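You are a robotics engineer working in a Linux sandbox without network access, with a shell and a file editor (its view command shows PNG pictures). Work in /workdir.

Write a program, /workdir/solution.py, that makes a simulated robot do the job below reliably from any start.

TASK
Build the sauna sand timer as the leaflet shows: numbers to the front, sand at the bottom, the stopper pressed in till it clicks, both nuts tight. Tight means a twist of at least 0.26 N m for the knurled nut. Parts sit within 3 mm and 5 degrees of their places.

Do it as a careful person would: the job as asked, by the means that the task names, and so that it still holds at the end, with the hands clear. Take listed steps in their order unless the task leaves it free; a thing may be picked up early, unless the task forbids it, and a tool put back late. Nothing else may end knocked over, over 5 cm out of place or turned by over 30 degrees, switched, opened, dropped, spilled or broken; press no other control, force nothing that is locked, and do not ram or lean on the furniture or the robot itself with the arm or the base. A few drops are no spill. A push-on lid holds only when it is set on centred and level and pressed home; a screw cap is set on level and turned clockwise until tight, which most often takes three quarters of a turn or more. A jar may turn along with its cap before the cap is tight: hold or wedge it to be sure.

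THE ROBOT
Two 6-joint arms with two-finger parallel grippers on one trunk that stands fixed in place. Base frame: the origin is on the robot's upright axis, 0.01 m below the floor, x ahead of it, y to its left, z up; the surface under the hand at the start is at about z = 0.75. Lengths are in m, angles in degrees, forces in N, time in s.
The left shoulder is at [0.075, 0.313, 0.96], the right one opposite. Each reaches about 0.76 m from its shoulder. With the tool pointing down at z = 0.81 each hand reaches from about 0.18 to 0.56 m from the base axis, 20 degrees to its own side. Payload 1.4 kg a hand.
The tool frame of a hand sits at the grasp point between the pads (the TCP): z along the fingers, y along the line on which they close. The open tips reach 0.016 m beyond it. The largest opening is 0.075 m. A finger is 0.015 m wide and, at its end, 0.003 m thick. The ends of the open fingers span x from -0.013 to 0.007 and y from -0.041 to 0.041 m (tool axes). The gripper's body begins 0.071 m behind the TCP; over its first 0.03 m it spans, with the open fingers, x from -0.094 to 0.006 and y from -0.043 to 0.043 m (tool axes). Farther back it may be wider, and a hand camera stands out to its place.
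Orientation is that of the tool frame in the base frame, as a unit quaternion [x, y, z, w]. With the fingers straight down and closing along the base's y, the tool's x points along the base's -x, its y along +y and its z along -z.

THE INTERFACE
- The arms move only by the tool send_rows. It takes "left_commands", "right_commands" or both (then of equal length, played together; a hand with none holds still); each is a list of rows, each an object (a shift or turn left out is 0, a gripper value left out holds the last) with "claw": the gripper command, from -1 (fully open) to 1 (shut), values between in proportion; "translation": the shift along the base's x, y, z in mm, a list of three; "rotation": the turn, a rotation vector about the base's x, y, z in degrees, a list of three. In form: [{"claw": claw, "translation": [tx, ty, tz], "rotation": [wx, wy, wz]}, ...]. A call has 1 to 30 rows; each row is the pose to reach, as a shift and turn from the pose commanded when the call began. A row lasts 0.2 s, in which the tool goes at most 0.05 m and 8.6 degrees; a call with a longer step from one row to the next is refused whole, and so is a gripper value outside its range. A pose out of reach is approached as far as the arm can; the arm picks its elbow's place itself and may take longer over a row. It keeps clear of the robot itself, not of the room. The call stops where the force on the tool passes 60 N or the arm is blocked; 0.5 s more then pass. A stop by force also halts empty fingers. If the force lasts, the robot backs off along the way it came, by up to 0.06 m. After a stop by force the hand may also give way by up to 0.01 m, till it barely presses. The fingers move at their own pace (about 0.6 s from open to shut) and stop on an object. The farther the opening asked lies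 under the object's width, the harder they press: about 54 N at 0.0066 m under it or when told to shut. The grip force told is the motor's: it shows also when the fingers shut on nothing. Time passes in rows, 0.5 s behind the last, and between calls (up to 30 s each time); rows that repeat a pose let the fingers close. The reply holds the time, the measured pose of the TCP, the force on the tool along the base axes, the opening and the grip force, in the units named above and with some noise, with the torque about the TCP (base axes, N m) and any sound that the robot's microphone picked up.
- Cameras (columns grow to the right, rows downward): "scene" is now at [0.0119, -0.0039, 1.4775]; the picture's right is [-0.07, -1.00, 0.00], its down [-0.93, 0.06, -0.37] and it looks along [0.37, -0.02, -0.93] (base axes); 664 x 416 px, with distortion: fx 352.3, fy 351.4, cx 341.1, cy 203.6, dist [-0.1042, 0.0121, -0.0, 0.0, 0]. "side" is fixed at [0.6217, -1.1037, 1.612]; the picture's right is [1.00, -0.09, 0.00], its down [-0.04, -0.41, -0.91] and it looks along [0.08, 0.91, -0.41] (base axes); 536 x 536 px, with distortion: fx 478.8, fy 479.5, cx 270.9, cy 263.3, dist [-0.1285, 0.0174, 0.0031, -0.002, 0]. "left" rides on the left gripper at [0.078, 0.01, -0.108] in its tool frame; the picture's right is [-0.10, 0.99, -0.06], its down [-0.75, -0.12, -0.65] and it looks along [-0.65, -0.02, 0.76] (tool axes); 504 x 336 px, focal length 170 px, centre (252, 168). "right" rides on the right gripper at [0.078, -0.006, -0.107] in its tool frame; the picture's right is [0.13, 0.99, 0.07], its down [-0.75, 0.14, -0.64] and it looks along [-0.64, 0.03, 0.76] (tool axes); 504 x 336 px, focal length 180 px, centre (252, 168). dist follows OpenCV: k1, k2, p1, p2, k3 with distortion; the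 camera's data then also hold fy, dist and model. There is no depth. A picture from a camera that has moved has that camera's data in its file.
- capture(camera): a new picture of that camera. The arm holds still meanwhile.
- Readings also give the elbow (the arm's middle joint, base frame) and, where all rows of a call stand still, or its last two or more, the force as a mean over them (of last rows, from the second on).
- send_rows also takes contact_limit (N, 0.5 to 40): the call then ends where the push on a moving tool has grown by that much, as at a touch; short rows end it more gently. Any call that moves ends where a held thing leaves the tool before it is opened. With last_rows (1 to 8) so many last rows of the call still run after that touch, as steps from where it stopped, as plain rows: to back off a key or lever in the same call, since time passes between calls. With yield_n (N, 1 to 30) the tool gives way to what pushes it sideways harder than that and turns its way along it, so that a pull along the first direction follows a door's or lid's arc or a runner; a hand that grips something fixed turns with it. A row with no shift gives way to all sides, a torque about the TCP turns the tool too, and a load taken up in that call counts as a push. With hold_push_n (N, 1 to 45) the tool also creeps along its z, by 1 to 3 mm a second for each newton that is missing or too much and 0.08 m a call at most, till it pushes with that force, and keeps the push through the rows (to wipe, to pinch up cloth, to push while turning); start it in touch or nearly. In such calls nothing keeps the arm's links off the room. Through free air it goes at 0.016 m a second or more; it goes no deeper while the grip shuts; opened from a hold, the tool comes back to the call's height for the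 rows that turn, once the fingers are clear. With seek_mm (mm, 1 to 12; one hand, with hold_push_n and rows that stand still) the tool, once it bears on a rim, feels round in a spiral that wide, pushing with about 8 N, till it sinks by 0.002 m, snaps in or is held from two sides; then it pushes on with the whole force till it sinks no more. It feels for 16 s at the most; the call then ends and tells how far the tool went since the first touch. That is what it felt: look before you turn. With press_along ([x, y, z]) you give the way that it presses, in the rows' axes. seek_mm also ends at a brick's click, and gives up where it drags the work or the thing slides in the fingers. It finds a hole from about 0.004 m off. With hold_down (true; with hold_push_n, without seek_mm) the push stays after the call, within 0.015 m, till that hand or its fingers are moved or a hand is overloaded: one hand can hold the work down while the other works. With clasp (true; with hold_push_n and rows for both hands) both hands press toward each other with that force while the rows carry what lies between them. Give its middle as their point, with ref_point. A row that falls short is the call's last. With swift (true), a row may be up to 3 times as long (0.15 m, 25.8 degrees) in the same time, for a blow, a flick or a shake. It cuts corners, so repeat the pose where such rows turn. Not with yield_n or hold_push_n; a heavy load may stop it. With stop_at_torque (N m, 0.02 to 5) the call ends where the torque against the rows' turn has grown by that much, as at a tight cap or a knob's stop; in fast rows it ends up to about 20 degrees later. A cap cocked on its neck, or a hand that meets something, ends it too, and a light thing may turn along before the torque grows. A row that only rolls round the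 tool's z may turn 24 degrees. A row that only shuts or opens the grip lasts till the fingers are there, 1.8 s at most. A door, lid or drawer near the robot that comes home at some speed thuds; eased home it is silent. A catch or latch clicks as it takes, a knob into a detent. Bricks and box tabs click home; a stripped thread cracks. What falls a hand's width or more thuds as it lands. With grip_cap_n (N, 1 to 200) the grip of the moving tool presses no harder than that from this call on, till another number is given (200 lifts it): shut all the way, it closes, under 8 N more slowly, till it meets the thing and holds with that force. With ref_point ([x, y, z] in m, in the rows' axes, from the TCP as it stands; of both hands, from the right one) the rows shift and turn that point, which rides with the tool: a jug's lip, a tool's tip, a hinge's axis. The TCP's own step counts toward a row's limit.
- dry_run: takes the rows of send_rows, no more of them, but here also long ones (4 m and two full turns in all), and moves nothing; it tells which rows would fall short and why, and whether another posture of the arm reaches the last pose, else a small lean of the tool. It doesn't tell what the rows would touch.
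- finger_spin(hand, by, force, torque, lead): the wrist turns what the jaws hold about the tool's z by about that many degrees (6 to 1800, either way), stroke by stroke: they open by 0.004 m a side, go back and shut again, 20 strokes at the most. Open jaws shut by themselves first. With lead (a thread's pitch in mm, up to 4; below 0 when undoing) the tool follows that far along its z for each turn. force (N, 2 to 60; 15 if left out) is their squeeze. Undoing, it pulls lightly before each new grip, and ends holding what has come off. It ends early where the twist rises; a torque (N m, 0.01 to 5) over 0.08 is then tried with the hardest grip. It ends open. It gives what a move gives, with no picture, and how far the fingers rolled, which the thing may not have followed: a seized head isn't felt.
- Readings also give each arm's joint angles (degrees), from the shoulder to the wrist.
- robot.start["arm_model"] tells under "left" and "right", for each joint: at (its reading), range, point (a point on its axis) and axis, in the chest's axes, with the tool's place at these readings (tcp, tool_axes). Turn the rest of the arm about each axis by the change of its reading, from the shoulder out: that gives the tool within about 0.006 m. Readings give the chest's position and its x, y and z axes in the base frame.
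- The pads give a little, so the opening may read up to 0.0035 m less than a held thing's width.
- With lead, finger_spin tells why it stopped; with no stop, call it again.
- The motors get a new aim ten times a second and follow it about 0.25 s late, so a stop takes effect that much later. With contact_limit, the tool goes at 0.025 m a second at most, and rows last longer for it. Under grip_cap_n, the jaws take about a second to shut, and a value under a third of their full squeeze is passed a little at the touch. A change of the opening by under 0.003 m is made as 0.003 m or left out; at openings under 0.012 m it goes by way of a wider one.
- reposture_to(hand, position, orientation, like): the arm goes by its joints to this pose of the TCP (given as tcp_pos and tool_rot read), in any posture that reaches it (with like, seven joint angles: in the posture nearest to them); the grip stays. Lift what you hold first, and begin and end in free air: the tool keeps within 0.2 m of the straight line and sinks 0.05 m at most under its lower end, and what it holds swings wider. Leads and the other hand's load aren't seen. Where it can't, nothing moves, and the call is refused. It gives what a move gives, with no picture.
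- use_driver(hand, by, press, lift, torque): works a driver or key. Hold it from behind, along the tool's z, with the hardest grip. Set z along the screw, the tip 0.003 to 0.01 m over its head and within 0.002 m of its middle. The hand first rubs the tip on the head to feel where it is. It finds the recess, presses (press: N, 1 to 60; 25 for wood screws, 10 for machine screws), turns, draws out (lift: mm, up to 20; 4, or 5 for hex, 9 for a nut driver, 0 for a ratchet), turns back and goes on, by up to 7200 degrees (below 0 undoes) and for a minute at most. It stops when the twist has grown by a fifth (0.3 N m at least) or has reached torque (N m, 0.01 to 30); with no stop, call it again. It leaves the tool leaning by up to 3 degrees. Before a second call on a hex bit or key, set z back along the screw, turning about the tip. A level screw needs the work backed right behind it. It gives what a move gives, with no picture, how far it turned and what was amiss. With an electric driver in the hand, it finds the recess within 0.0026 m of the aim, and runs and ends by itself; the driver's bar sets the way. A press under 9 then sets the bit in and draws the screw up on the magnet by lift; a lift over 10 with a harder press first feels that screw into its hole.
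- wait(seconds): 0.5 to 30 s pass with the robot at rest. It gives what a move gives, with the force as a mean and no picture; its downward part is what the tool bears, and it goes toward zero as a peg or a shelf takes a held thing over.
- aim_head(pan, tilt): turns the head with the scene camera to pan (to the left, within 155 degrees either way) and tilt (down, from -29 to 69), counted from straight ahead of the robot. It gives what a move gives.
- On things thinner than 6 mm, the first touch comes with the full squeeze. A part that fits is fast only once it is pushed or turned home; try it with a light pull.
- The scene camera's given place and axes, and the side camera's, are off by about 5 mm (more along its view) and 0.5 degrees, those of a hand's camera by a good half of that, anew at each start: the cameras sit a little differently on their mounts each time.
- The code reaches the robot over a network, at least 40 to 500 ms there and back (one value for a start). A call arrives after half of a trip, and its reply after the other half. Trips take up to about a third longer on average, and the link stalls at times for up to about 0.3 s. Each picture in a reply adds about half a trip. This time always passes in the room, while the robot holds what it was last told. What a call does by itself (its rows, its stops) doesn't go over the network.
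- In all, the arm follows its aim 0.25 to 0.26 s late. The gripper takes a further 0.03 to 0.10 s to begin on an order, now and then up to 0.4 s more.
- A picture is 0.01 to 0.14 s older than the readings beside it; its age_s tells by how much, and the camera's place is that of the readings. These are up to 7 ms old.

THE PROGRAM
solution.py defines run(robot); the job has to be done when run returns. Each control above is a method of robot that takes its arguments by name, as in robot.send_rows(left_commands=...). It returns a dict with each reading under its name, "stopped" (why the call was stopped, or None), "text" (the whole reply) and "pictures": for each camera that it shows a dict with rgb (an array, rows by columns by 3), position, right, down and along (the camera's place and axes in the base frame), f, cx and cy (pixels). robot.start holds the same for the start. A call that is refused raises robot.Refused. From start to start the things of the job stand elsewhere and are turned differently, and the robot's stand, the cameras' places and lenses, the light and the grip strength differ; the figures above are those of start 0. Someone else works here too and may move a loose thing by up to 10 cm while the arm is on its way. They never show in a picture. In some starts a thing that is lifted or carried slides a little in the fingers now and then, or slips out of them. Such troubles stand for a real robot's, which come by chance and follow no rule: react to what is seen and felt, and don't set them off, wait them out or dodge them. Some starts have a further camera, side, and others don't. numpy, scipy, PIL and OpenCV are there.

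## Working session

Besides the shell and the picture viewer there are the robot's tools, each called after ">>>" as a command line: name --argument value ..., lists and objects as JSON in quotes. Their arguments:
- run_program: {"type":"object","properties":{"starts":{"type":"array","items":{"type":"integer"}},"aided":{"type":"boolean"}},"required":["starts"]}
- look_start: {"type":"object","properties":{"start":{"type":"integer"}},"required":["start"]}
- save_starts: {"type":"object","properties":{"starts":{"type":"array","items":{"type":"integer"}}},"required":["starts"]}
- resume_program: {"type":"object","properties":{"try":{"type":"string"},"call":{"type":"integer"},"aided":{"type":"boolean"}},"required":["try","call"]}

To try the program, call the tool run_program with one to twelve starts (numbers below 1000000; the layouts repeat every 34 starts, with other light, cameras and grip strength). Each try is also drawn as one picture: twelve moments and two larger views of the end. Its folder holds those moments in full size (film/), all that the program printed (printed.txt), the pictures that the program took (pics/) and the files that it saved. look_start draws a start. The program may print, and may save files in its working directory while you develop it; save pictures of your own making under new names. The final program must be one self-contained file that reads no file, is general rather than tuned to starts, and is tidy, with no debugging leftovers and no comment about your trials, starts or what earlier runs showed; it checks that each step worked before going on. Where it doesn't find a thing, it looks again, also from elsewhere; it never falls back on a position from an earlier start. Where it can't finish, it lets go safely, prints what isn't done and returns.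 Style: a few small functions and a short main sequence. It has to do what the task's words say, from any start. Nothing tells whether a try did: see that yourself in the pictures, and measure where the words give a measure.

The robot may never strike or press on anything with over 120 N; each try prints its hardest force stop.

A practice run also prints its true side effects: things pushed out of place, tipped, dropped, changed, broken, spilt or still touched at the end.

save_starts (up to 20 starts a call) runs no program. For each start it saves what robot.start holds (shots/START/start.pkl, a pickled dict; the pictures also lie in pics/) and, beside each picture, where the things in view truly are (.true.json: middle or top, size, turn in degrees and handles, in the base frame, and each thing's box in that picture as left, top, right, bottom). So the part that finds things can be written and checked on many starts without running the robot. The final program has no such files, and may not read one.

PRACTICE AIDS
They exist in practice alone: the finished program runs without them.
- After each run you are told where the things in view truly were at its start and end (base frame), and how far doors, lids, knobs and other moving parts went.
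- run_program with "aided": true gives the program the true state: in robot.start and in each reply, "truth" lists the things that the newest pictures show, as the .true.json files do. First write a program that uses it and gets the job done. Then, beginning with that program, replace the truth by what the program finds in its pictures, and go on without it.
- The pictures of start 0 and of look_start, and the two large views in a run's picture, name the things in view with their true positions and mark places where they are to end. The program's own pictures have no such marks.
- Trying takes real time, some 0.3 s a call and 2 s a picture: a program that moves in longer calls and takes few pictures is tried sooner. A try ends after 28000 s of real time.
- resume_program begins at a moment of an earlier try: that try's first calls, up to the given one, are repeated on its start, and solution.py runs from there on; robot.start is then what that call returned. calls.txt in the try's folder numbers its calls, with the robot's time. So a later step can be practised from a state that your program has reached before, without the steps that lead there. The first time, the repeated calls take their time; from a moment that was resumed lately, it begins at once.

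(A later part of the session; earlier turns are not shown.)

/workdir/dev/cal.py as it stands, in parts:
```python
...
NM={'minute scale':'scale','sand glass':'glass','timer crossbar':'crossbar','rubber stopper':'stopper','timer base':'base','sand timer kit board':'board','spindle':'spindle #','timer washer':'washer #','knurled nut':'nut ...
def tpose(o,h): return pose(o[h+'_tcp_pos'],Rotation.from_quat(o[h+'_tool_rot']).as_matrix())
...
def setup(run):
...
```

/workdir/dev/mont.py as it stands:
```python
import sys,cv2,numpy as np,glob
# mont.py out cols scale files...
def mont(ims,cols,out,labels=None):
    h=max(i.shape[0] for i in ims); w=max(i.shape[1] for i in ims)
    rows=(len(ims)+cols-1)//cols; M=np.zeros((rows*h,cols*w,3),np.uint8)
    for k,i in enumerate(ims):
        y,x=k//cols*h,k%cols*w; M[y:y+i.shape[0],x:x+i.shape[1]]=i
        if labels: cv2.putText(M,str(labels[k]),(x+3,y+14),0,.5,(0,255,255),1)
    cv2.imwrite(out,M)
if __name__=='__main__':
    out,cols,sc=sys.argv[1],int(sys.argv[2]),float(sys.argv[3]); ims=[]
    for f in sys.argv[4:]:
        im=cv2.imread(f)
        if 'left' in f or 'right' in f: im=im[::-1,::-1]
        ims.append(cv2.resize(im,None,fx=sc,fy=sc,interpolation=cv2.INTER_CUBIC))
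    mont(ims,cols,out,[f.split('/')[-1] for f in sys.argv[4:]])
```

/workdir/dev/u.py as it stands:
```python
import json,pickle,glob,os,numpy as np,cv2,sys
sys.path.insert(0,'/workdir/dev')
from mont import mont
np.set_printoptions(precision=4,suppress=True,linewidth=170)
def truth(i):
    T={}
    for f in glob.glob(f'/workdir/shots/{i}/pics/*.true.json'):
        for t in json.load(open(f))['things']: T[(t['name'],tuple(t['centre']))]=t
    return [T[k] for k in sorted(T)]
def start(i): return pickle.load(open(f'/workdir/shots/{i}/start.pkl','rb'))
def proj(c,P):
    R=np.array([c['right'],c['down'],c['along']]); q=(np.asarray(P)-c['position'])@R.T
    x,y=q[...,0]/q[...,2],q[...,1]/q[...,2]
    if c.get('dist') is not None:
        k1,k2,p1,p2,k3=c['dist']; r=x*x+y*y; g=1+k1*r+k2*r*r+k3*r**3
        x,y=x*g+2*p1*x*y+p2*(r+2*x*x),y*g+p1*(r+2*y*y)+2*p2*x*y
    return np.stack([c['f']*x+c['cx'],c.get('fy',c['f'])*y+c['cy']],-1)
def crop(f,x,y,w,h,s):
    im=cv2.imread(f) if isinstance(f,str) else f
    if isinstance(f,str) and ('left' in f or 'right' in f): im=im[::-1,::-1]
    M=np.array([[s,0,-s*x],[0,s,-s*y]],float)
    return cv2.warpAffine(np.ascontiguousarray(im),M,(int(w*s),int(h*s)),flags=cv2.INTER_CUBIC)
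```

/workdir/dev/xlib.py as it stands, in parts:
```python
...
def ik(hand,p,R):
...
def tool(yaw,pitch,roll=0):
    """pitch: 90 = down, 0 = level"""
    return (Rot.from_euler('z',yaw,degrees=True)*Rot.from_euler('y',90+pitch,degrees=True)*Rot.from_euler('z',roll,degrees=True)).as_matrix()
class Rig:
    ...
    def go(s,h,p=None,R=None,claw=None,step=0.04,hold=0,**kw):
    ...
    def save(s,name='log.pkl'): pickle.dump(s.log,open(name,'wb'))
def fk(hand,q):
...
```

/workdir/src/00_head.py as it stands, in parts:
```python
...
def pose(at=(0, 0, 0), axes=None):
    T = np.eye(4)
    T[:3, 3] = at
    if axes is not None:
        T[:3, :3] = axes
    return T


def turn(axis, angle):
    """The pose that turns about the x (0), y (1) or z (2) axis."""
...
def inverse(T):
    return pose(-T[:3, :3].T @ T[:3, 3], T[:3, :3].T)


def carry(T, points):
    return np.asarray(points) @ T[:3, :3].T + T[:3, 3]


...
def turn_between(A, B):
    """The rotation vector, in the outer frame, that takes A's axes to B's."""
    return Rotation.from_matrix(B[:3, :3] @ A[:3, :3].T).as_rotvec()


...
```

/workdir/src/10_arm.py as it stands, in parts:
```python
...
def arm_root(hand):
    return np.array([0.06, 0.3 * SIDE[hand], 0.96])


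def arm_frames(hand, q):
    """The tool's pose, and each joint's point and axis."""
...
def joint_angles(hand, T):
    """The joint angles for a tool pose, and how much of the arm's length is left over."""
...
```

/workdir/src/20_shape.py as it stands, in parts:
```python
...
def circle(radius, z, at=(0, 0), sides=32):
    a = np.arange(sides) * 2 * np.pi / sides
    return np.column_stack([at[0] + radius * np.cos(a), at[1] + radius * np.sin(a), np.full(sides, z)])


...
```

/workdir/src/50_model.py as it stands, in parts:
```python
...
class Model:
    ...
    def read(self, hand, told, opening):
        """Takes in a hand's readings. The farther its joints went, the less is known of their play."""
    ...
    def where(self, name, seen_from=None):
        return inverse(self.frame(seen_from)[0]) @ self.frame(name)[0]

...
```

```bash
cd /workdir && export OMP_NUM_THREADS=1 OPENBLAS_NUM_THREADS=1 && cat > dev/jerr2.py <<'EOF'
from cal import *
from scipy.optimize import minimize
D={}
for run in sys.argv[1:]:
    m,log=setup(run); out=pickle.load(open(run+'/fit.pkl','rb')); F={i:v for i,v,_ in out}
    prev={}; fin=out[-1][1]
    for i,(n,kw,o,cmd) in enumerate(log):
        if 'left_tcp_pos' in o:
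            for h in HANDS:
                q0=m.joints[h].copy(); m.read(h,tpose(o,h),o[h+'_gripper_width'])
                qc=joint_angles(h,pose(*cmd[h]))[0]; prev[h]=(np.where(abs(m.joints[h]-q0)>.3*DEG,np.sign(m.joints[h]-q0),prev.get(h,[0])[0]),qc-m.joints[h])
        if i in F and kw['camera'] in HANDS and i>=18:
            h=kw['camera']; m.values={k:v for k,v in F[i].items() if k!='geo'}
            C=fin['board']@inverse(F[i]['board'])@m.where(h+' lens')@inverse(fin[h+' lens'])
            D.setdefault((run[-2:],h),[]).append((m.joints[h],C,prev[h]))
def feats(h,q,prev):
    T,P,A=arm_frames(h,q); p=T[:3,3]; S=np.vstack([np.cross(A,p-P).T*1000*DEG,A.T]); f={}
    f['zeros']=S; mid=np.array([0,20,100,20,90,0])*DEG
    f['gain']=S*(q-mid); 
    f['sin']=np.hstack([S*np.sin(q),S*np.cos(q)]); f['sin2']=np.hstack([S*np.sin(2*q),S*np.cos(2*q)]); f['sin4']=np.hstack([S*np.sin(4*q),S*np.cos(4*q)])
    pts=np.vstack([P,p]); f['len']=np.vstack([np.diff(pts,axis=0).T*10,np.zeros((3,6))])
    f['rootxyz']=np.eye(6)[:,:3]; f['rootrot']=np.vstack([np.cross(np.eye(3),p-P[0]).T*1000*DEG,np.eye(3)])
    f['toolxyz']=np.vstack([T[:3,:3],np.zeros((3,3))]); f['toolrot']=np.vstack([np.zeros((3,3)),T[:3,:3]])
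    ms=[(1,(P[1]+P[2])/2,1.3),(2,(P[2]+P[3])/2,.9),(3,(P[3]+P[4])/2,.45),(4,P[4],.35),(5,carry(T,[-.044,0,-.09]),.7)]
    tq=np.array([sum(mm*9.81*np.cross(c-P[j],-UP)@A[j] for k,c,mm in ms if k>=j) for j in range(6)])
    f['sag']=S*tq; f['back']=S*prev[0]
    return f,S,T
data=[]
for (r,h),L in D.items():
    Fs=[];y=[];Ss=[]
    for q,C,prev in L:
        f,S,T=feats(h,q,prev); Fs.append(f); Ss.append(S); y.append(np.r_[(C[:3,3]-T[:3,3])*1000,turn_between(T,C)/DEG])
    data.append(({k:np.vstack([f[k] for f in Fs]) for k in Fs[0]},np.concatenate(y),Ss))
from scipy.linalg import block_diag
keys=list(data[0][0]); names=keys+['play','mm','deg']
Ks=[[X[k]@X[k].T for k in keys]+[block_diag(*[S@S.T for S in Ss]),np.diag(np.tile([1,1,1,0,0,0.],len(Ss))),np.diag(np.tile([0,0,0,1,1,1.],len(Ss)))] for X,y,Ss in data]
def nll(t):
    s=0;g=np.zeros(len(t))
    for (X,y,Ss),K in zip(data,Ks):
        C=sum(np.exp(2*a)*k for a,k in zip(t,K)); Ci=np.linalg.inv(C); al=Ci@y; s+=.5*(y@al+np.linalg.slogdet(C)[1]); W=Ci-np.outer(al,al); g+=[np.exp(2*a)*(W*k).sum() for a,k in zip(t,K)]
    return s,g
r=minimize(nll,np.full(len(names),-1.),jac=True,method='L-BFGS-B',bounds=[(-7,3)]*len(names)); print(r.fun,{k:round(float(np.exp(a)),3) for k,a in zip(names,r.x)})
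for (X,y,Ss),K,nm in zip(data,Ks,D):
    al=np.linalg.solve(sum(np.exp(2*a)*k for a,k in zip(r.x,K)),y); print(nm)
    for a,k in zip(r.x,keys):
        if a>-5: print('  ',k,(np.exp(2*a)*X[k].T@al).round(2))
EOF
cd dev && python jerr2.py ../runs/008_start26 ../runs/008_start29
```

```text
-341.0915468430854 {'zeros': 1.292, 'gain': 0.103, 'sin': 0.001, 'sin2': 0.001, 'sin4': 0.001, 'len': 0.105, 'rootxyz': 3.917, 'rootrot': 0.651, 'toolxyz': 0.818, 'toolrot': 0.233, 'sag': 0.067, 'back': 0.068, 'play': 0.025, 'mm': 0.296, 'deg': 0.067}
('26', 'left')
   zeros [-0.03  0.08  0.29 -1.53  0.35  1.16]
   gain [ 0.01  0.01 -0.01 -0.15 -0.12 -0.06]
   len [-0.   -0.03 -0.09 -0.01  0.    0.  ]
   rootxyz [-4.91 -0.84 -0.07]
   rootrot [-0.05 -1.04  0.01]
   toolxyz [ 1.18  0.14 -0.14]
   toolrot [-0.26  0.2  -0.05]
   sag [0.   0.05 0.05 0.03 0.02 0.  ]
   back [-0.13 -0.02  0.   -0.01 -0.04 -0.02]
('26', 'right')
   zeros [ 0.04  0.04  0.12 -0.97 -0.23 -3.84]
   gain [ 0.1   0.01  0.03 -0.13 -0.1  -0.01]
   len [-0.    0.01 -0.05  0.01  0.   -0.01]
   rootxyz [-2.83  1.93 -2.31]
   rootrot [-0.05 -1.21  0.01]
   toolxyz [ 0.26  0.08 -0.42]
   toolrot [ 0.32  0.24 -0.13]
   sag [ 0.    0.06  0.03  0.07  0.01 -0.  ]
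   back [-0.14 -0.02 -0.01 -0.02 -0.09 -0.05]
('29', 'left')
   zeros [ 0.08 -0.05  0.28  1.67  0.5   3.09]
   gain [-0.01 -0.01 -0.04 -0.12 -0.09 -0.05]
   len [-0.01 -0.09 -0.05 -0.01  0.   -0.01]
   rootxyz [ 7.25  1.27 -0.73]
   rootrot [ 0.02 -0.66 -0.02]
   toolxyz [ 0.98  0.09 -0.51]
   toolrot [-0.09  0.   -0.11]
   sag [ 0.    0.04  0.03  0.06  0.02 -0.  ]
   back [-0.12 -0.05  0.02 -0.02 -0.07 -0.04]
('29', 'right')
   zeros [-0.46 -0.13  0.27  1.45 -1.83 -0.06]
   gain [ 0.04 -0.    0.03 -0.1  -0.03 -0.09]
   len [-0.   -0.03 -0.04 -0.01  0.   -0.04]
   rootxyz [ 8.85 -1.12 -2.17]
   rootrot [-0.01 -0.84 -0.12]
   toolxyz [ 0.92 -0.03 -1.6 ]
   toolrot [ 0.31 -0.12 -0.  ]
   sag [0.   0.05 0.06 0.07 0.01 0.  ]
   back [-0.12 -0.04  0.01 -0.02 -0.09 -0.08]
```

```bash
cd /workdir && export OMP_NUM_THREADS=1 OPENBLAS_NUM_THREADS=1 && cat > dev/kp.py <<'EOF'
from cal import *
import matplotlib; 
EOF
cat > dev/kp.py <<'EOF'
from cal import *
for run in sys.argv[1:]:
    log=pickle.load(open(run+'/log.pkl','rb'))
    for h in HANDS:
        X=[];Y=[]
        for n,kw,o,cmd in log:
            if h+'_commands' in kw or n=='start':
                T=tpose(o,h); q=joint_angles(h,T)[0]; qc=joint_angles(h,pose(*cmd[h]))[0]; _,P,A=arm_frames(h,q)
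                X.append(qc-q); Y.append(-(np.cross(A,T[:3,3]-P)@o[h+'_ft_force']+A@o[h+'_ft_torque']))
        X=np.array(X)/DEG;Y=np.array(Y)
        if len(X)<10: continue
        print(run,h,len(X),'start tq',Y[0].round(2))
        for j in range(6):
            a,b=np.polyfit(X[:,j],Y[:,j],1); print(f'  j{j} Kp {a/DEG:6.1f} off {b/a:6.2f}deg res {np.std(Y[:,j]-a*X[:,j]-b):.3f}  dq pct',np.percentile(X[:,j],[0,10,30,70,90,100]).round(2))
print(log[5][2]['text'])
EOF
cd dev && python kp.py ../runs/008_start26 ../runs/008_start29 ../runs/006_start34 ../runs/005_start34
```

```text
../runs/008_start26 left 32 start tq [-0.1   0.02  0.11  0.12  0.07 -0.02]
  j0 Kp   22.2 off   0.03deg res 0.196  dq pct [-0.48 -0.25 -0.12  0.05  0.23  0.38]
  j1 Kp  -11.3 off  -0.07deg res 0.202  dq pct [-1.14 -0.39  0.    0.54  0.76  0.87]
  j2 Kp   32.6 off   0.11deg res 0.371  dq pct [-1.28 -0.99 -0.68  0.24  0.36  0.97]
  j3 Kp  -22.5 off   0.04deg res 0.263  dq pct [-1.   -0.53  0.03  0.36  0.62  0.8 ]
  j4 Kp   -1.6 off   0.15deg res 0.094  dq pct [-0.83 -0.64 -0.49  0.15  0.29  0.4 ]
  j5 Kp    4.4 off   0.08deg res 0.036  dq pct [-0.85 -0.63 -0.35  0.23  0.48  0.8 ]
../runs/008_start26 right 19 start tq [ 0.27 -0.06  0.12  0.14 -0.13 -0.  ]
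  j0 Kp    1.0 off   0.98deg res 0.202  dq pct [-0.57 -0.38 -0.27  0.07  0.21  0.43]
  j1 Kp   -0.5 off  10.76deg res 0.252  dq pct [-1.2  -1.05 -0.49  0.67  0.99  1.12]
  j2 Kp   31.5 off   0.04deg res 0.301  dq pct [-1.43 -1.23 -0.63  0.05  0.58  0.72]
  j3 Kp  -29.5 off   0.08deg res 0.253  dq pct [-0.59 -0.36 -0.01  0.31  0.62  1.02]
  j4 Kp    1.3 off  -0.22deg res 0.085  dq pct [-0.98 -0.66 -0.52  0.17  0.44  0.65]
  j5 Kp    3.7 off   0.20deg res 0.036  dq pct [-0.97 -0.75 -0.4   0.31  0.49  0.51]
../runs/008_start29 left 32 start tq [-0.16 -0.04  0.13  0.17  0.1   0.01]
  j0 Kp   -0.0 off  89.95deg res 0.217  dq pct [-0.33 -0.2  -0.07  0.21  0.34  0.53]
  j1 Kp   -5.2 off   0.85deg res 0.231  dq pct [-0.72 -0.46  0.09  0.79  0.98  1.14]
  j2 Kp   18.7 off  -0.19deg res 0.424  dq pct [-1.89 -1.1  -0.89 -0.16  0.4   0.67]
  j3 Kp  -16.0 off   0.35deg res 0.289  dq pct [-1.   -0.66  0.02  0.62  0.96  1.14]
  j4 Kp    2.4 off  -0.04deg res 0.096  dq pct [-0.82 -0.58 -0.31  0.35  0.56  0.85]
  j5 Kp    3.1 off   0.05deg res 0.035  dq pct [-0.8  -0.63 -0.36  0.23  0.48  0.86]
../runs/008_start29 right 19 start tq [-0.26 -0.03 -0.03 -0.01  0.11 -0.06]
  j0 Kp  -12.8 off  -0.03deg res 0.168  dq pct [-0.4  -0.22 -0.1   0.07  0.19  0.37]
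  j1 Kp   -2.9 off   0.92deg res 0.256  dq pct [-1.47 -1.03 -0.58  0.76  0.99  1.44]
  j2 Kp   32.7 off   0.15deg res 0.298  dq pct [-1.84 -1.06 -0.94  0.29  0.5   1.24]
  j3 Kp  -18.6 off   0.11deg res 0.324  dq pct [-0.46 -0.36 -0.12  0.56  1.    1.09]
  j4 Kp    3.4 off  -0.08deg res 0.056  dq pct [-0.58 -0.44 -0.24  0.33  0.47  0.55]
  j5 Kp    3.4 off   0.16deg res 0.035  dq pct [-0.78 -0.7  -0.37  0.2   0.43  0.59]
../runs/006_start34 left 60 start tq [-0.15 -0.32 -0.4  -0.08  0.1  -0.  ]
  j0 Kp   15.1 off   0.06deg res 0.188  dq pct [-0.6  -0.26 -0.18  0.03  0.2   0.41]
  j1 Kp   -1.5 off  -0.42deg res 0.275  dq pct [-0.87 -0.62 -0.48 -0.27  0.19  0.58]
  j2 Kp   34.8 off  -0.02deg res 0.369  dq pct [-1.08 -0.51 -0.03  0.41  0.64  0.99]
  j3 Kp   -2.2 off  -0.74deg res 0.265  dq pct [-0.83 -0.69 -0.52 -0.28  0.4   0.66]
  j4 Kp   -4.7 off   0.05deg res 0.083  dq pct [-0.64 -0.28 -0.24  0.15  0.3   0.41]
  j5 Kp    5.8 off  -0.02deg res 0.025  dq pct [-0.5  -0.21 -0.13  0.12  0.28  0.49]
../runs/005_start34 left 30 start tq [-0.15 -0.32 -0.4  -0.08  0.1  -0.  ]
  j0 Kp   15.5 off   0.11deg res 0.186  dq pct [-0.5  -0.34 -0.23  0.12  0.3   0.37]
  j1 Kp   18.4 off   0.05deg res 0.188  dq pct [-1.05 -0.77 -0.51  0.32  0.58  0.79]
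  j2 Kp   32.7 off   0.11deg res 0.384  dq pct [-0.69 -0.51 -0.36  0.12  0.36  0.54]
  j3 Kp    9.1 off   0.17deg res 0.240  dq pct [-0.67 -0.54 -0.34  0.29  0.54  0.83]
  j4 Kp   -3.9 off   0.14deg res 0.085  dq pct [-0.55 -0.44 -0.25  0.13  0.36  0.4 ]
  j5 Kp    3.4 off   0.05deg res 0.031  dq pct [-0.67 -0.49 -0.24  0.15  0.36  0.5 ]
clock: 10.6
left_tcp_pos: [0.4187, 0.1987, 0.996]
left_tool_rot: [0.162, 0.928, -0.056, 0.331]
left_ft_force: [-0.9, 0.0, -0.6]
left_ft_torque: [0.01, -0.05, 0.03]
left_gripper_width: 0.075
left_finger_force: 0.0
left_joint angles: [14.9, -3.6, 0.0, 110.5, 34.0, 87.0, -3.8]
left_elbow: [0.063, 0.299, 1.2226]
right_tcp_pos: [0.2826, -0.434, 0.9842]
right_tool_rot: [0.002, 1.0, -0.006, -0.002]
right_ft_force: [0.5, 0.1, -0.5]
right_ft_torque: [0.02, 0.03, 0.02]
right_gripper_width: 0.075
right_finger_force: 0.1
right_joint angles: [-26.3, 5.5, 0.0, 97.9, 76.4, 90.7, -26.2]
right_elbow: [0.101, -0.32, 1.223]
left joints allow a turn about the tool's z of: [120.0, -120.0]
chest position: [-0.0001, 0.0001, 0.9599]
chest axes: [[1.0, 0.0, 0.0], [0.0, 1.0, 0.0], [0.0, 0.0, 1.0]]
head pan, tilt: [12.5, 65.2]
```

```bash
cd /workdir && export OMP_NUM_THREADS=1 OPENBLAS_NUM_THREADS=1 && cat > dev/x5.py <<'EOF'
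def run(robot):
    g=Rig(robot); t0=time.time()
    try:
        h='right'; R=tool(0,60); p=np.array([.45,-.42,.85])
        g.go(h,p,R,claw=1,hold=1); q0=ik(h,p,R); sg=np.array([1,1,-1,1,1,1])
        for a in list(np.arange(0,2,.15))+list(np.arange(2,-.5,-.15))+list(np.arange(-.5,2,.15)):
            g.go(h,*fk(h,q0+a*sg))
        for a in list(np.arange(0,2,.15))+list(np.arange(2,-.5,-.15)):
            g.go(h,*fk(h,q0+a*np.array([1,1,1,-1,-1,-1])))
        g.go(h,p,R,hold=1)
        for z in np.arange(.80,.70,-.005):
            o=g.go(h,[.45,-.42,z],R,hold=3)
            if o['stopped'] or o[h+'_ft_force'][2]>45: break
        g.go(h,[.45,-.42,.80],R,hold=3)
        g.go(h,[.45,-.42,.74],R,step=.004,contact_limit=4)
        g.go(h,hold=3)
        g.go(h,hold=10,hold_push_n=30)
        g.go(h,hold=3)
        g.go(h,g.cmd[h][0]+[0,0,.01],hold=3)
        g.go(h,g.cmd[h][0]+[0,0,.05],hold=3)
    finally: g.save()
EOF
cat dev/xlib.py dev/x5.py > solution.py; python - <<'EOF'
import sys; sys.path.insert(0,'dev')
from u import *
for t in truth(26): print(t['name'],t['centre'],t['size'],t['yaw'])
EOF
```

```text
knurled nut [0.354, -0.16, 0.757] [0.024, 0.024, 0.017] 168.0
knurled nut [0.37, -0.23, 0.757] [0.024, 0.024, 0.017] 158.0
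minute scale [0.508, 0.339, 0.8] [0.046, 0.005, 0.099] 90.0
rubber stopper [0.368, -0.111, 0.759] [0.032, 0.032, 0.021] 149.0
sand glass [0.509, 0.237, 0.805] [0.024, 0.024, 0.108] -90.0
sand timer kit board [0.428, 0.059, 0.757] [0.669, 0.297, 0.039] -89.0
spindle [0.363, 0.227, 0.795] [0.02, 0.02, 0.093] 43.0
spindle [0.381, 0.311, 0.795] [0.02, 0.02, 0.093] 44.0
timer base [0.458, 0.059, 0.817] [0.139, 0.058, 0.136] -89.0
timer crossbar [0.533, -0.174, 0.763] [0.139, 0.041, 0.013] -109.0
timer leaflet [0.736, 0.117, 0.87] [0.42, 0.193, 0.265] -91.0
timer washer [0.431, -0.23, 0.758] [0.021, 0.021, 0.004] -103.0
timer washer [0.431, -0.164, 0.758] [0.021, 0.021, 0.004] -105.0
```

>>> run_program --starts '[26]' --aided true

```text
start 26: the program ran to its end; ended at 132 s after 109 calls; force stops 0; side effects: none; picture: runs/010_start26/film.png
truly, at the start (base frame, m): minute scale middle [0.508, 0.339, 0.8], turned 90.0 degrees; sand glass middle [0.509, 0.237, 0.805], turned -90.0 degrees; spindle middle [0.381, 0.311, 0.795], turned 44.0 degrees; spindle middle [0.363, 0.227, 0.795], turned 43.0 degrees; timer crossbar middle [0.533, -0.174, 0.763], turned -109.0 degrees; timer washer middle [0.431, -0.164, 0.758], turned -105.0 degrees; timer washer middle [0.431, -0.23, 0.758], turned -103.0 degrees; rubber stopper middle [0.368, -0.111, 0.759], turned 149.0 degrees; knurled nut middle [0.354, -0.16, 0.757], turned 168.0 degrees; knurled nut middle [0.37, -0.23, 0.757], turned 158.0 degrees; timer base middle [0.458, 0.059, 0.817], turned -89.0 degrees; sand timer kit board middle [0.428, 0.059, 0.757], turned -89.0 degrees; timer leaflet middle [0.736, 0.117, 0.87], turned -91.0 degrees
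truly, at the end (base frame, m): minute scale middle [0.508, 0.339, 0.8], turned 90.0 degrees; sand glass middle [0.509, 0.237, 0.805], turned -90.0 degrees; spindle middle [0.381, 0.311, 0.795], turned 44.0 degrees; spindle middle [0.363, 0.227, 0.795], turned 43.0 degrees; timer crossbar middle [0.533, -0.174, 0.763], turned -109.0 degrees; timer washer middle [0.431, -0.164, 0.758], turned -105.0 degrees; timer washer middle [0.431, -0.23, 0.758], turned -103.0 degrees; rubber stopper middle [0.368, -0.111, 0.759], turned 149.0 degrees; knurled nut middle [0.354, -0.16, 0.757], turned 168.0 degrees; knurled nut middle [0.37, -0.23, 0.757], turned 158.0 degrees; timer base middle [0.458, 0.059, 0.817], turned -89.0 degrees; sand timer kit board middle [0.428, 0.059, 0.757], turned -89.0 degrees; timer leaflet middle [0.736, 0.117, 0.87], turned -91.0 degrees
```

```bash
cd /workdir && export OMP_NUM_THREADS=1 OPENBLAS_NUM_THREADS=1 && cat > dev/a5.py <<'EOF'
from cal import *
log=pickle.load(open('/workdir/runs/010_start26/log.pkl','rb')); h='right'
q0=joint_angles(h,pose(*log[1][3][h]))[0]
f=lambda v,n=2:' '.join(f'{x:6.{n}f}' for x in v)
im=np.full((900,1300,3),255,np.uint8)
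for i,(n,kw,o,cmd) in enumerate(log[1:]):
    T=tpose(o,h); q=joint_angles(h,T)[0]; qc=joint_angles(h,pose(*cmd[h]))[0]; _,P,A=arm_frames(h,q)
    tq=-(np.cross(A,T[:3,3]-P)@o[h+'_ft_force']+A@o[h+'_ft_torque'])
    if i<80:
        for j in range(6):
            for v,c in((qc,(0,0,255)),(q,(0,0,0))): cv2.circle(im,(10+j%2*650+i*8,int(j//2*300+150-(v[j]-q0[j])/DEG*70)),2,c,-1)
    elif i>86: print(f(cmd[h][0]*1000,1),'|',f(T[:3,3]*1000,1),'|',f((qc-q)/DEG),'|',f(tq),'|',f(o[h+'_ft_force'],1),o['stopped'])
cv2.imwrite('/workdir/pics/b.png',im)
print(log[-6][2]['text'][:150],'...',log[-6][2]['text'][-300:]); print(log[-4][2]['text'][-300:])
EOF
cd dev && python a5.py
```

```text
 450.0 -420.0  770.0 |  453.2 -422.2  774.6 |   0.20   0.41   0.51  -0.33   0.16   0.10 |   0.59   0.22   0.36   0.16  -0.24   0.07 |    0.3   -1.6    0.3 None
 450.0 -420.0  765.0 |  453.4 -422.2  770.2 |   0.19   0.49   0.57  -0.48   0.19   0.21 |   0.09   0.28  -0.00  -0.09  -0.05  -0.01 |   -0.6    0.0    1.1 None
 450.0 -420.0  760.0 |  453.4 -422.5  764.9 |   0.25   0.49   0.42  -0.19   0.23   0.13 |  -0.59   0.14   0.28   0.13   0.23  -0.03 |    1.1    1.1    0.1 None
 450.0 -420.0  755.0 |  453.9 -422.4  760.0 |   0.19   0.41   0.68  -0.51   0.19   0.21 |   0.47   0.26   0.14   0.01  -0.19   0.06 |   -0.4   -1.1    0.8 None
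 450.0 -420.0  750.0 |  453.3 -422.5  755.8 |   0.24   0.64   0.53  -0.59   0.18   0.14 |  -0.07  -0.04  -0.29  -0.21   0.03  -0.07 |   -0.7    0.5    0.5 None
 450.0 -420.0  745.0 |  454.1 -422.9  751.9 |   0.29   0.80   0.50  -0.48   0.28   0.15 |   0.20   0.17   0.05  -0.02  -0.05  -0.01 |   -0.3   -0.4    0.6 None
 450.0 -420.0  740.0 |  454.2 -422.7  751.5 |   0.26   1.62   0.56  -1.36   0.27   0.12 |   0.15   2.06   0.40  -0.12   0.05  -0.02 |   -2.9    0.5    6.8 None
 450.0 -420.0  735.0 |  454.2 -422.7  751.1 |   0.26   2.45   0.59  -2.22   0.27   0.12 |   0.24   2.96   0.20  -0.42   0.09  -0.00 |   -5.4    0.9   10.5 None
 450.0 -420.0  730.0 |  454.3 -422.7  750.8 |   0.22   3.35   0.47  -2.85   0.17   0.09 |   0.55   3.90   0.30  -0.53  -0.03  -0.03 |   -7.1    0.8   13.8 None
 450.0 -420.0  725.0 |  454.2 -422.9  750.4 |   0.25   4.22   0.45  -3.70   0.19   0.12 |   0.54   5.21   0.19  -0.83   0.01  -0.04 |  -10.0    1.7   18.8 None
 450.0 -420.0  720.0 |  454.3 -422.9  750.0 |   0.25   5.07   0.44  -4.54   0.19   0.11 |   0.62   6.47   0.18  -1.05   0.10  -0.10 |  -12.6    2.3   23.4 None
 450.0 -420.0  715.0 |  454.2 -422.8  749.8 |   0.27   5.95   0.51  -5.64   0.27   0.13 |   0.88   8.17   0.58  -1.15   0.01  -0.03 |  -14.8    2.2   29.0 None
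 450.0 -420.0  710.0 |  453.9 -422.8  749.1 |   0.29   6.83   0.34  -6.35   0.28   0.14 |   0.45   9.26   0.69  -1.28   0.25  -0.15 |  -16.1    3.8   32.9 None
 450.0 -420.0  705.0 |  452.1 -422.1  745.6 |   0.43   7.27   0.22  -7.17   0.64   0.11 |   0.55   9.53   0.19  -1.62   0.29  -0.16 |  -18.1    4.1   34.9 None
 450.0 -420.0  700.0 |  452.1 -422.1  745.2 |   0.48   8.16   0.13  -7.98   0.68  -0.20 |   0.91  10.51   0.25  -1.76   0.23  -0.12 |  -20.1    3.7   38.4 None
 450.0 -420.0  800.0 |  444.8 -418.1  791.9 |   0.31  -0.71  -1.02   0.90   0.75  -0.16 |   0.19  -0.64  -0.60  -0.24  -0.04  -0.05 |   -0.7   -0.2   -1.4 None
 450.0 -420.0  740.0 |  452.8 -421.1  751.8 |   0.30   1.86   0.21  -1.36   0.62  -0.29 |  -0.21   0.48   0.27   0.08   0.13  -0.04 |    0.1    0.5    1.3 stopped in row 16 (right hand): the force on the tool changed by as much as was asked; the commanded pose now lies on the row's line, as far along as the tool got
 450.0 -420.0  740.0 |  452.8 -421.1  751.8 |   0.30   1.86   0.21  -1.36   0.62  -0.29 |   0.01   0.95   0.40   0.07   0.05   0.00 |   -0.6    0.1    2.8 None
 450.0 -420.0  740.0 |  454.2 -421.2  750.5 |   0.27   0.48   3.65  -6.04   0.55  -0.87 |   0.77   6.60  -0.66  -1.95   0.07  -0.11 |  -15.5    2.7   25.4 None
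 450.0 -420.0  740.0 |  454.2 -421.2  750.5 |   0.27   0.48   3.65  -6.04   0.55  -0.87 |   0.94   6.70  -0.48  -1.87   0.00  -0.07 |  -15.2    2.1   25.5 None
 450.0 -420.0  750.0 |  454.3 -421.2  751.0 |   0.27  -1.23   3.55  -4.23   0.54  -0.88 |   0.35   5.53  -0.16  -1.42   0.13  -0.12 |  -11.4    2.6   20.7 None
 450.0 -420.0  800.0 |  462.5 -419.6  776.2 |  -0.50  -5.78   2.71   2.58   0.05  -0.94 |  -0.31  -0.14   0.08   0.09   0.10  -0.01 |    0.8    0.5   -0.6 None
clock: 122.6
left_tcp_pos: [0.3617, 0.2223, 0.973]
left_tool_rot: [0.001, 1.0, -0.003, -0.001]
left_ft_force: [-0.4, 0.2, -0.8]
left_ft_torque: [0.04, ... ]
chest position: [0.0001, 0.0, 0.96]
chest axes: [[1.0, 0.0, 0.0001], [0.0, 1.0, 0.0], [-0.0001, 0.0, 1.0]]
head pan, tilt: [-3.5, 59.8]
stopped in row 16 (right hand): the force on the tool changed by as much as was asked; the commanded pose now lies on the row's line, as far along as the tool got
les: [-19.4, 36.1, 0.0, 116.3, 0.9, 80.1, -15.9]
right_elbow: [0.2259, -0.3581, 1.173]
right joints allow a turn about the tool's z of: [140.0, -100.0]
chest position: [-0.0008, 0.0005, 0.9599]
chest axes: [[1.0, 0.0, 0.0007], [0.0, 1.0, -0.0004], [-0.0007, 0.0004, 1.0]]
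head pan, tilt: [-3.5, 59.8]
```

View /workdir/pics/b.png

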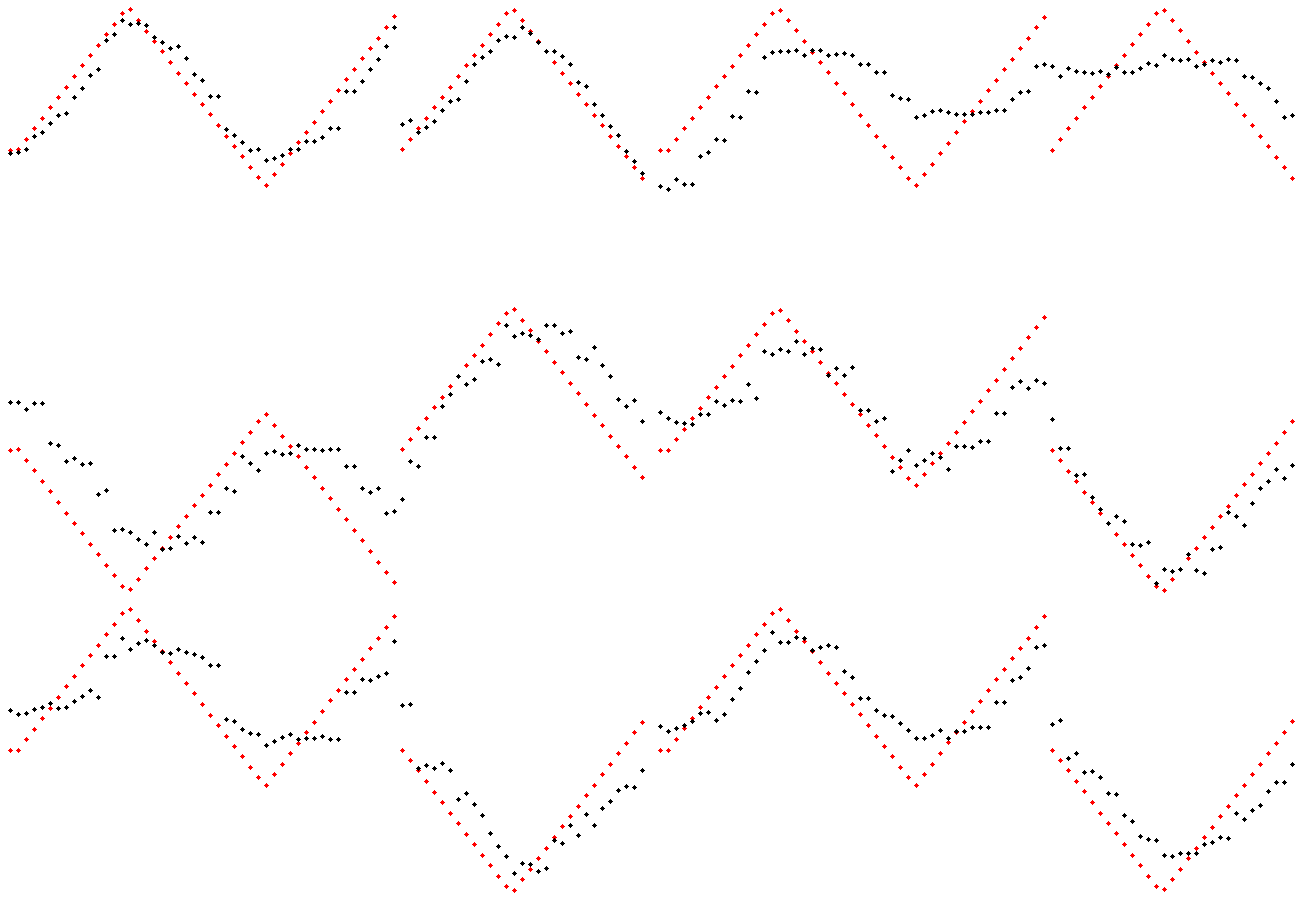

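```bash
cd /workdir && export OMP_NUM_THREADS=1 OPENBLAS_NUM_THREADS=1 && cat > dev/a5b.py <<'EOF'
from cal import *
log=pickle.load(open('/workdir/runs/010_start26/log.pkl','rb')); h='right'
f=lambda v,n=2:' '.join(f'{x:6.{n}f}' for x in v)
for i,(n,kw,o,cmd) in enumerate(log[1:40]):
    T=tpose(o,h); q=joint_angles(h,T)[0]; qc=joint_angles(h,pose(*cmd[h]))[0]
    print(f(qc/DEG),'|',f(np.delete(o[h+'_joint angles'],2),1),'|',f(T[:3,3]*1000,1),'|',o['left_tcp_pos'],o['left_tool_rot'])
print({k:v for k,v in log[0][2]['pictures']['right'].items() if k!='rgb'})
EOF
cd dev && python a5b.py
```

```text
-19.18  20.31 113.58  17.51  80.54 -16.77 |  -19.2   19.8  114.3   18.0   81.1  -16.4 |  444.3 -419.9  849.2 | [0.3617, 0.2224, 0.973] [0.001, 1.0, -0.003, -0.001]
-19.18  20.31 113.58  17.51  80.54 -16.77 |  -19.2   19.8  114.2   18.0   81.1  -16.4 |  444.8 -419.8  849.6 | [0.3617, 0.2223, 0.973] [0.001, 1.0, -0.003, -0.001]
-19.03  20.46 113.43  17.66  80.69 -16.62 |  -19.1   19.9  114.1   17.9   81.1  -16.4 |  445.4 -419.7  849.2 | [0.3617, 0.2223, 0.973] [0.001, 1.0, -0.003, -0.001]
-18.88  20.61 113.28  17.81  80.84 -16.47 |  -19.0   19.9  114.2   17.9   81.1  -16.4 |  445.5 -418.5  849.3 | [0.3617, 0.2223, 0.973] [0.001, 1.0, -0.003, -0.001]
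-18.73  20.76 113.13  17.96  80.99 -16.32 |  -19.0   19.9  114.2   17.9   81.1  -16.4 |  445.6 -418.2  849.3 | [0.3617, 0.2223, 0.973] [0.001, 1.0, -0.003, -0.001]
-18.58  20.91 112.98  18.11  81.14 -16.17 |  -18.8   20.2  113.7   18.0   81.2  -16.3 |  447.9 -418.1  849.3 | [0.3617, 0.2223, 0.973] [0.001, 1.0, -0.003, -0.001]
-18.43  21.06 112.83  18.26  81.29 -16.02 |  -18.6   20.2  113.7   18.0   81.2  -16.2 |  448.3 -417.1  849.1 | [0.3617, 0.2223, 0.973] [0.001, 1.0, -0.003, -0.001]
-18.28  21.21 112.68  18.41  81.44 -15.87 |  -18.6   20.4  113.4   18.2   81.2  -16.3 |  448.6 -417.2  848.8 | [0.3617, 0.2223, 0.973] [0.001, 1.0, -0.003, -0.001]
-18.13  21.36 112.53  18.56  81.59 -15.72 |  -18.4   20.4  113.5   18.2   81.2  -16.2 |  449.0 -415.8  848.7 | [0.3617, 0.2223, 0.973] [0.001, 1.0, -0.003, -0.001]
-17.98  21.51 112.38  18.71  81.74 -15.57 |  -18.3   20.7  113.4   18.2   81.3  -16.0 |  448.8 -414.8  846.7 | [0.3617, 0.2223, 0.973] [0.001, 1.0, -0.003, -0.001]
-17.83  21.66 112.23  18.86  81.89 -15.42 |  -18.2   20.7  113.4   18.1   81.3  -15.9 |  449.1 -413.7  846.8 | [0.3617, 0.2223, 0.973] [0.001, 1.0, -0.003, -0.001]
-17.68  21.81 112.08  19.01  82.04 -15.27 |  -18.0   21.1  113.0   18.3   81.3  -15.7 |  450.4 -412.9  846.2 | [0.3617, 0.2223, 0.973] [0.001, 1.0, -0.003, -0.001]
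-17.53  21.96 111.93  19.16  82.19 -15.12 |  -17.7   21.2  112.9   18.4   81.9  -15.5 |  451.2 -411.8  846.2 | [0.3617, 0.2223, 0.973] [0.001, 1.0, -0.003, -0.001]
-17.38  22.11 111.78  19.31  82.34 -14.97 |  -17.5   21.6  112.4   19.0   82.0  -15.3 |  451.2 -411.1  844.8 | [0.3617, 0.2223, 0.973] [0.001, 1.0, -0.003, -0.001]
-17.23  22.26 111.63  19.46  82.49 -14.82 |  -17.4   21.7  112.4   18.9   82.1  -15.2 |  451.3 -410.2  844.3 | [0.3617, 0.2223, 0.973] [0.001, 1.0, -0.003, -0.001]
-17.18  22.31 111.58  19.51  82.54 -14.77 |  -17.4   21.7  112.4   18.9   82.1  -15.2 |  451.3 -410.2  844.3 | [0.3617, 0.2223, 0.973] [0.001, 1.0, -0.003, -0.001]
-17.33  22.16 111.73  19.36  82.39 -14.92 |  -17.4   21.7  112.3   19.0   82.0  -15.2 |  452.0 -410.6  844.9 | [0.3617, 0.2223, 0.973] [0.001, 1.0, -0.003, -0.001]
-17.48  22.01 111.88  19.21  82.24 -15.07 |  -17.4   21.7  112.3   19.0   82.0  -15.2 |  451.7 -410.8  844.9 | [0.3617, 0.2223, 0.973] [0.001, 1.0, -0.003, -0.001]
-17.63  21.86 112.03  19.06  82.09 -15.22 |  -17.6   21.7  112.3   19.0   82.0  -15.2 |  451.3 -411.7  844.8 | [0.3617, 0.2223, 0.973] [0.001, 1.0, -0.003, -0.001]
-17.78  21.71 112.18  18.91  81.94 -15.37 |  -17.7   21.7  112.3   18.8   81.9  -15.3 |  452.2 -412.4  845.5 | [0.3617, 0.2223, 0.973] [0.001, 1.0, -0.003, -0.001]
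-17.93  21.56 112.33  18.76  81.79 -15.52 |  -17.7   21.7  112.3   18.8   82.0  -15.3 |  452.0 -412.9  845.4 | [0.3617, 0.2223, 0.973] [0.001, 1.0, -0.003, -0.001]
-18.08  21.41 112.48  18.61  81.64 -15.67 |  -17.7   21.7  112.3   18.6   82.0  -15.3 |  452.6 -413.0  845.5 | [0.3617, 0.2223, 0.973] [0.001, 1.0, -0.003, -0.001]
-18.23  21.26 112.63  18.46  81.49 -15.82 |  -17.9   21.7  112.3   18.6   81.9  -15.3 |  452.5 -414.1  845.8 | [0.3617, 0.2223, 0.973] [0.001, 1.0, -0.003, -0.001]
-18.38  21.11 112.78  18.31  81.34 -15.97 |  -18.1   21.7  112.3   18.6   81.9  -15.7 |  451.9 -415.8  845.4 | [0.3617, 0.2223, 0.973] [0.001, 1.0, -0.003, -0.001]
-18.53  20.96 112.93  18.16  81.19 -16.12 |  -18.2   21.6  112.3   18.6   81.9  -15.7 |  451.8 -416.4  845.8 | [0.3617, 0.2223, 0.973] [0.001, 1.0, -0.003, -0.001]
-18.68  20.81 113.08  18.01  81.04 -16.27 |  -18.4   21.6  112.6   18.1   81.7  -16.0 |  451.5 -417.9  845.3 | [0.3617, 0.2223, 0.973] [0.001, 1.0, -0.003, -0.001]
-18.83  20.66 113.23  17.86  80.89 -16.42 |  -18.4   21.6  112.6   18.1   81.7  -16.0 |  451.5 -417.9  845.3 | [0.3617, 0.2223, 0.973] [0.001, 1.0, -0.003, -0.001]
-18.98  20.51 113.38  17.71  80.74 -16.57 |  -18.8   21.4  112.9   18.1   81.1  -16.2 |  449.9 -418.7  844.7 | [0.3617, 0.2223, 0.973] [0.001, 1.0, -0.003, -0.001]
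-19.13  20.36 113.53  17.56  80.59 -16.72 |  -18.9   21.4  112.9   18.1   81.0  -16.3 |  449.8 -419.2  844.8 | [0.3617, 0.2223, 0.973] [0.001, 1.0, -0.003, -0.001]
-19.28  20.21 113.68  17.41  80.44 -16.87 |  -19.1   21.1  113.4   17.4   80.8  -16.4 |  450.2 -419.8  845.5 | [0.3617, 0.2223, 0.973] [0.001, 1.0, -0.003, -0.001]
-19.43  20.06 113.83  17.26  80.29 -17.02 |  -19.2   21.0  113.4   17.4   80.8  -16.4 |  450.1 -420.5  846.1 | [0.3617, 0.2223, 0.973] [0.001, 1.0, -0.003, -0.001]
-19.58  19.91 113.98  17.11  80.14 -17.17 |  -19.2   20.9  113.4   17.4   80.8  -16.4 |  450.3 -420.5  846.6 | [0.3617, 0.2223, 0.973] [0.001, 1.0, -0.003, -0.001]
-19.68  19.81 114.08  17.01  80.04 -17.27 |  -19.3   20.8  113.5   17.3   80.6  -16.6 |  449.9 -421.2  847.4 | [0.3617, 0.2223, 0.973] [0.001, 1.0, -0.003, -0.001]
-19.53  19.96 113.93  17.16  80.19 -17.12 |  -19.3   20.8  113.6   17.3   80.7  -16.6 |  449.4 -421.0  846.9 | [0.3617, 0.2223, 0.973] [0.001, 1.0, -0.003, -0.001]
-19.38  20.11 113.78  17.31  80.34 -16.97 |  -19.3   20.8  113.6   17.4   80.7  -16.6 |  449.3 -420.7  846.7 | [0.3617, 0.2223, 0.973] [0.001, 1.0, -0.003, -0.001]
-19.23  20.26 113.63  17.46  80.49 -16.82 |  -19.2   20.8  113.6   17.4   80.7  -16.5 |  449.5 -420.2  846.5 | [0.3617, 0.2223, 0.973] [0.001, 1.0, -0.003, -0.001]
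-19.08  20.41 113.48  17.61  80.64 -16.67 |  -19.2   20.8  113.6   17.4   80.7  -16.6 |  449.6 -420.2  846.4 | [0.3617, 0.2223, 0.973] [0.001, 1.0, -0.003, -0.001]
-18.93  20.56 113.33  17.76  80.79 -16.52 |  -19.1   20.8  113.6   17.6   80.7  -16.5 |  449.0 -419.1  846.5 | [0.3617, 0.2223, 0.973] [0.001, 1.0, -0.003, -0.001]
-18.78  20.71 113.18  17.91  80.94 -16.37 |  -19.1   20.8  113.6   17.6   80.7  -16.5 |  449.0 -419.1  846.5 | [0.3617, 0.2223, 0.973] [0.001, 1.0, -0.003, -0.001]
{'position': array([ 0.2209, -0.1529,  1.0805]), 'right': array([-0.1564,  0.9863, -0.0527]), 'down': array([0.7916, 0.157 , 0.5906]), 'along': array([ 0.5907,  0.0506, -0.8053]), 'f': 183.4, 'cx': 252.0, 'cy': 168.0, 'age_s': 0.039}
```

```bash
cd /workdir && export OMP_NUM_THREADS=1 OPENBLAS_NUM_THREADS=1 && cat > dev/reach.py <<'EOF'
from cal import *
for i in range(34):
    T={}
    for t in truth(i): T.setdefault(NM.get(t['name'],'leaf'),[]).append(t)
    if 'base' not in T: print(i,list(T)); continue
    b=T['base'][0]; k=b['size'][0]/.15; B=pose(b['centre'])@turn(2,b['yaw']*DEG)
    d=lambda h,p:np.linalg.norm((np.array(p)-arm_root(h))[:2])*100
    r=carry(B,np.array([[-.056,-.003,0],[0,0.02,0],[.056,-.003,0]])*k)
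    g=lambda h,n:' '.join(f"{d(h,t['centre']):.0f}" for t in T.get(n,[]))
    print(f"{i:2d} k{k:.2f} yaw{b['yaw']+90:4.0f} L:",' '.join(f'{d("left",p):.0f}' for p in r),' R:',' '.join(f'{d("right",p):.0f}' for p in r),'| sc',g('left','scale'),'gl',g('left','glass'),'sp',g('left','spindle #'),'| bar',g('right','crossbar'),f"{(T['crossbar'][0]['yaw']-b['yaw']+90)%180-90:.0f}",'w',g('right','washer #'),'n',g('right','nut #'),'st',g('right','stopper'))
EOF
cd dev && python reach.py
```

```text
0 ['nut #', 'scale', 'stopper', 'glass', 'spindle #', 'crossbar', 'washer #']
1 ['nut #', 'scale', 'stopper', 'glass', 'spindle #', 'crossbar', 'washer #']
 2 k0.97 yaw  10 L: 37 41 41  R: 68 66 61 | sc 42 gl 42 sp 31 30 | bar 54 -6 w 49 46 n 39 37 st 51
 3 k0.93 yaw  -4 L: 49 53 53  R: 65 63 58 | sc 54 gl 53 sp 38 42 | bar 54 37 w 43 46 n 36 39 st 50
4 ['nut #', 'scale', 'stopper', 'glass', 'spindle #', 'crossbar', 'washer #']
5 ['nut #', 'scale', 'stopper', 'glass', 'spindle #', 'crossbar', 'washer #']
 6 k0.93 yaw  10 L: 57 62 64  R: 59 59 56 | sc 48 gl 54 sp 40 46 | bar 59 16 w 51 53 n 45 46 st 46
 7 k0.96 yaw   5 L: 57 62 64  R: 59 59 55 | sc 51 gl 56 sp 43 40 | bar 59 46 w 49 50 n 41 43 st 44
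8 ['nut #', 'scale', 'stopper', 'glass', 'spindle #', 'crossbar', 'washer #']
9 ['nut #', 'scale', 'stopper', 'glass', 'spindle #', 'crossbar', 'washer #']
10 ['nut #', 'scale', 'stopper', 'glass', 'spindle #', 'crossbar', 'washer #']
11 k0.96 yaw  -3 L: 48 52 54  R: 54 52 47 | sc 48 gl 49 sp 33 38 | bar 45 -12 w 36 37 n 29 28 st 35
12 ['nut #', 'scale', 'stopper', 'glass', 'spindle #', 'crossbar', 'washer #']
13 k0.97 yaw  15 L: 38 43 45  R: 61 59 54 | sc 38 gl 39 sp 24 24 | bar 56 44 w 45 44 n 39 34 st 44
14 ['nut #', 'scale', 'stopper', 'glass', 'spindle #', 'crossbar', 'washer #']
15 ['nut #', 'scale', 'stopper', 'glass', 'spindle #', 'crossbar', 'washer #']
16 k0.99 yaw -13 L: 54 59 60  R: 47 45 40 | sc 54 gl 55 sp 41 42 | bar 40 -27 w 31 31 n 21 27 st 28
17 k0.93 yaw -14 L: 57 60 61  R: 57 55 50 | sc 60 gl 60 sp 45 47 | bar 48 33 w 37 39 n 28 34 st 40
18 k0.95 yaw  -2 L: 48 52 53  R: 55 53 48 | sc 50 gl 49 sp 34 34 | bar 47 17 w 37 38 n 27 33 st 40
19 ['nut #', 'scale', 'stopper', 'glass', 'spindle #', 'crossbar', 'washer #']
20 k0.99 yaw  -2 L: 44 48 49  R: 57 55 50 | sc 46 gl 46 sp 32 31 | bar 46 32 w 36 38 n 29 33 st 43
21 k0.99 yaw -12 L: 50 54 54  R: 58 55 50 | sc 55 gl 54 sp 39 41 | bar 44 11 w 34 36 n 29 35 st 36
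22 ['nut #', 'scale', 'stopper', 'glass', 'spindle #', 'crossbar', 'washer #']
23 k0.95 yaw -12 L: 61 66 67  R: 52 51 47 | sc 58 gl 62 sp 48 48 | bar 50 -44 w 39 39 n 30 29 st 38
24 k0.99 yaw   0 L: 46 51 52  R: 55 53 48 | sc 46 gl 47 sp 31 33 | bar 47 -55 w 38 37 n 30 30 st 35
25 ['nut #', 'scale', 'stopper', 'glass', 'spindle #', 'crossbar', 'washer #']
26 k0.93 yaw   1 L: 44 48 49  R: 57 55 50 | sc 45 gl 45 sp 31 32 | bar 49 -20 w 38 40 n 33 32 st 36
27 ['nut #', 'scale', 'stopper', 'glass', 'spindle #', 'crossbar', 'washer #']
28 k0.95 yaw  -3 L: 47 52 54  R: 52 50 45 | sc 46 gl 48 sp 34 34 | bar 44 18 w 35 36 n 25 28 st 35
29 k0.93 yaw  -3 L: 49 53 54  R: 57 55 50 | sc 50 gl 50 sp 36 36 | bar 49 33 w 39 40 n 27 33 st 42
30 k0.97 yaw  15 L: 41 46 48  R: 62 61 56 | sc 41 gl 42 sp 28 29 | bar 57 -31 w 48 47 n 41 40 st 45
31 k0.95 yaw -10 L: 60 64 65  R: 54 53 48 | sc 57 gl 61 sp 48 45 | bar 48 -54 w 40 40 n 32 32 st 39
32 k0.97 yaw  -9 L: 56 60 61  R: 58 56 51 | sc 58 gl 59 sp 44 46 | bar 51 4 w 40 41 n 31 33 st 38
33 ['nut #', 'scale', 'stopper', 'glass', 'spindle #', 'crossbar', 'washer #']
```

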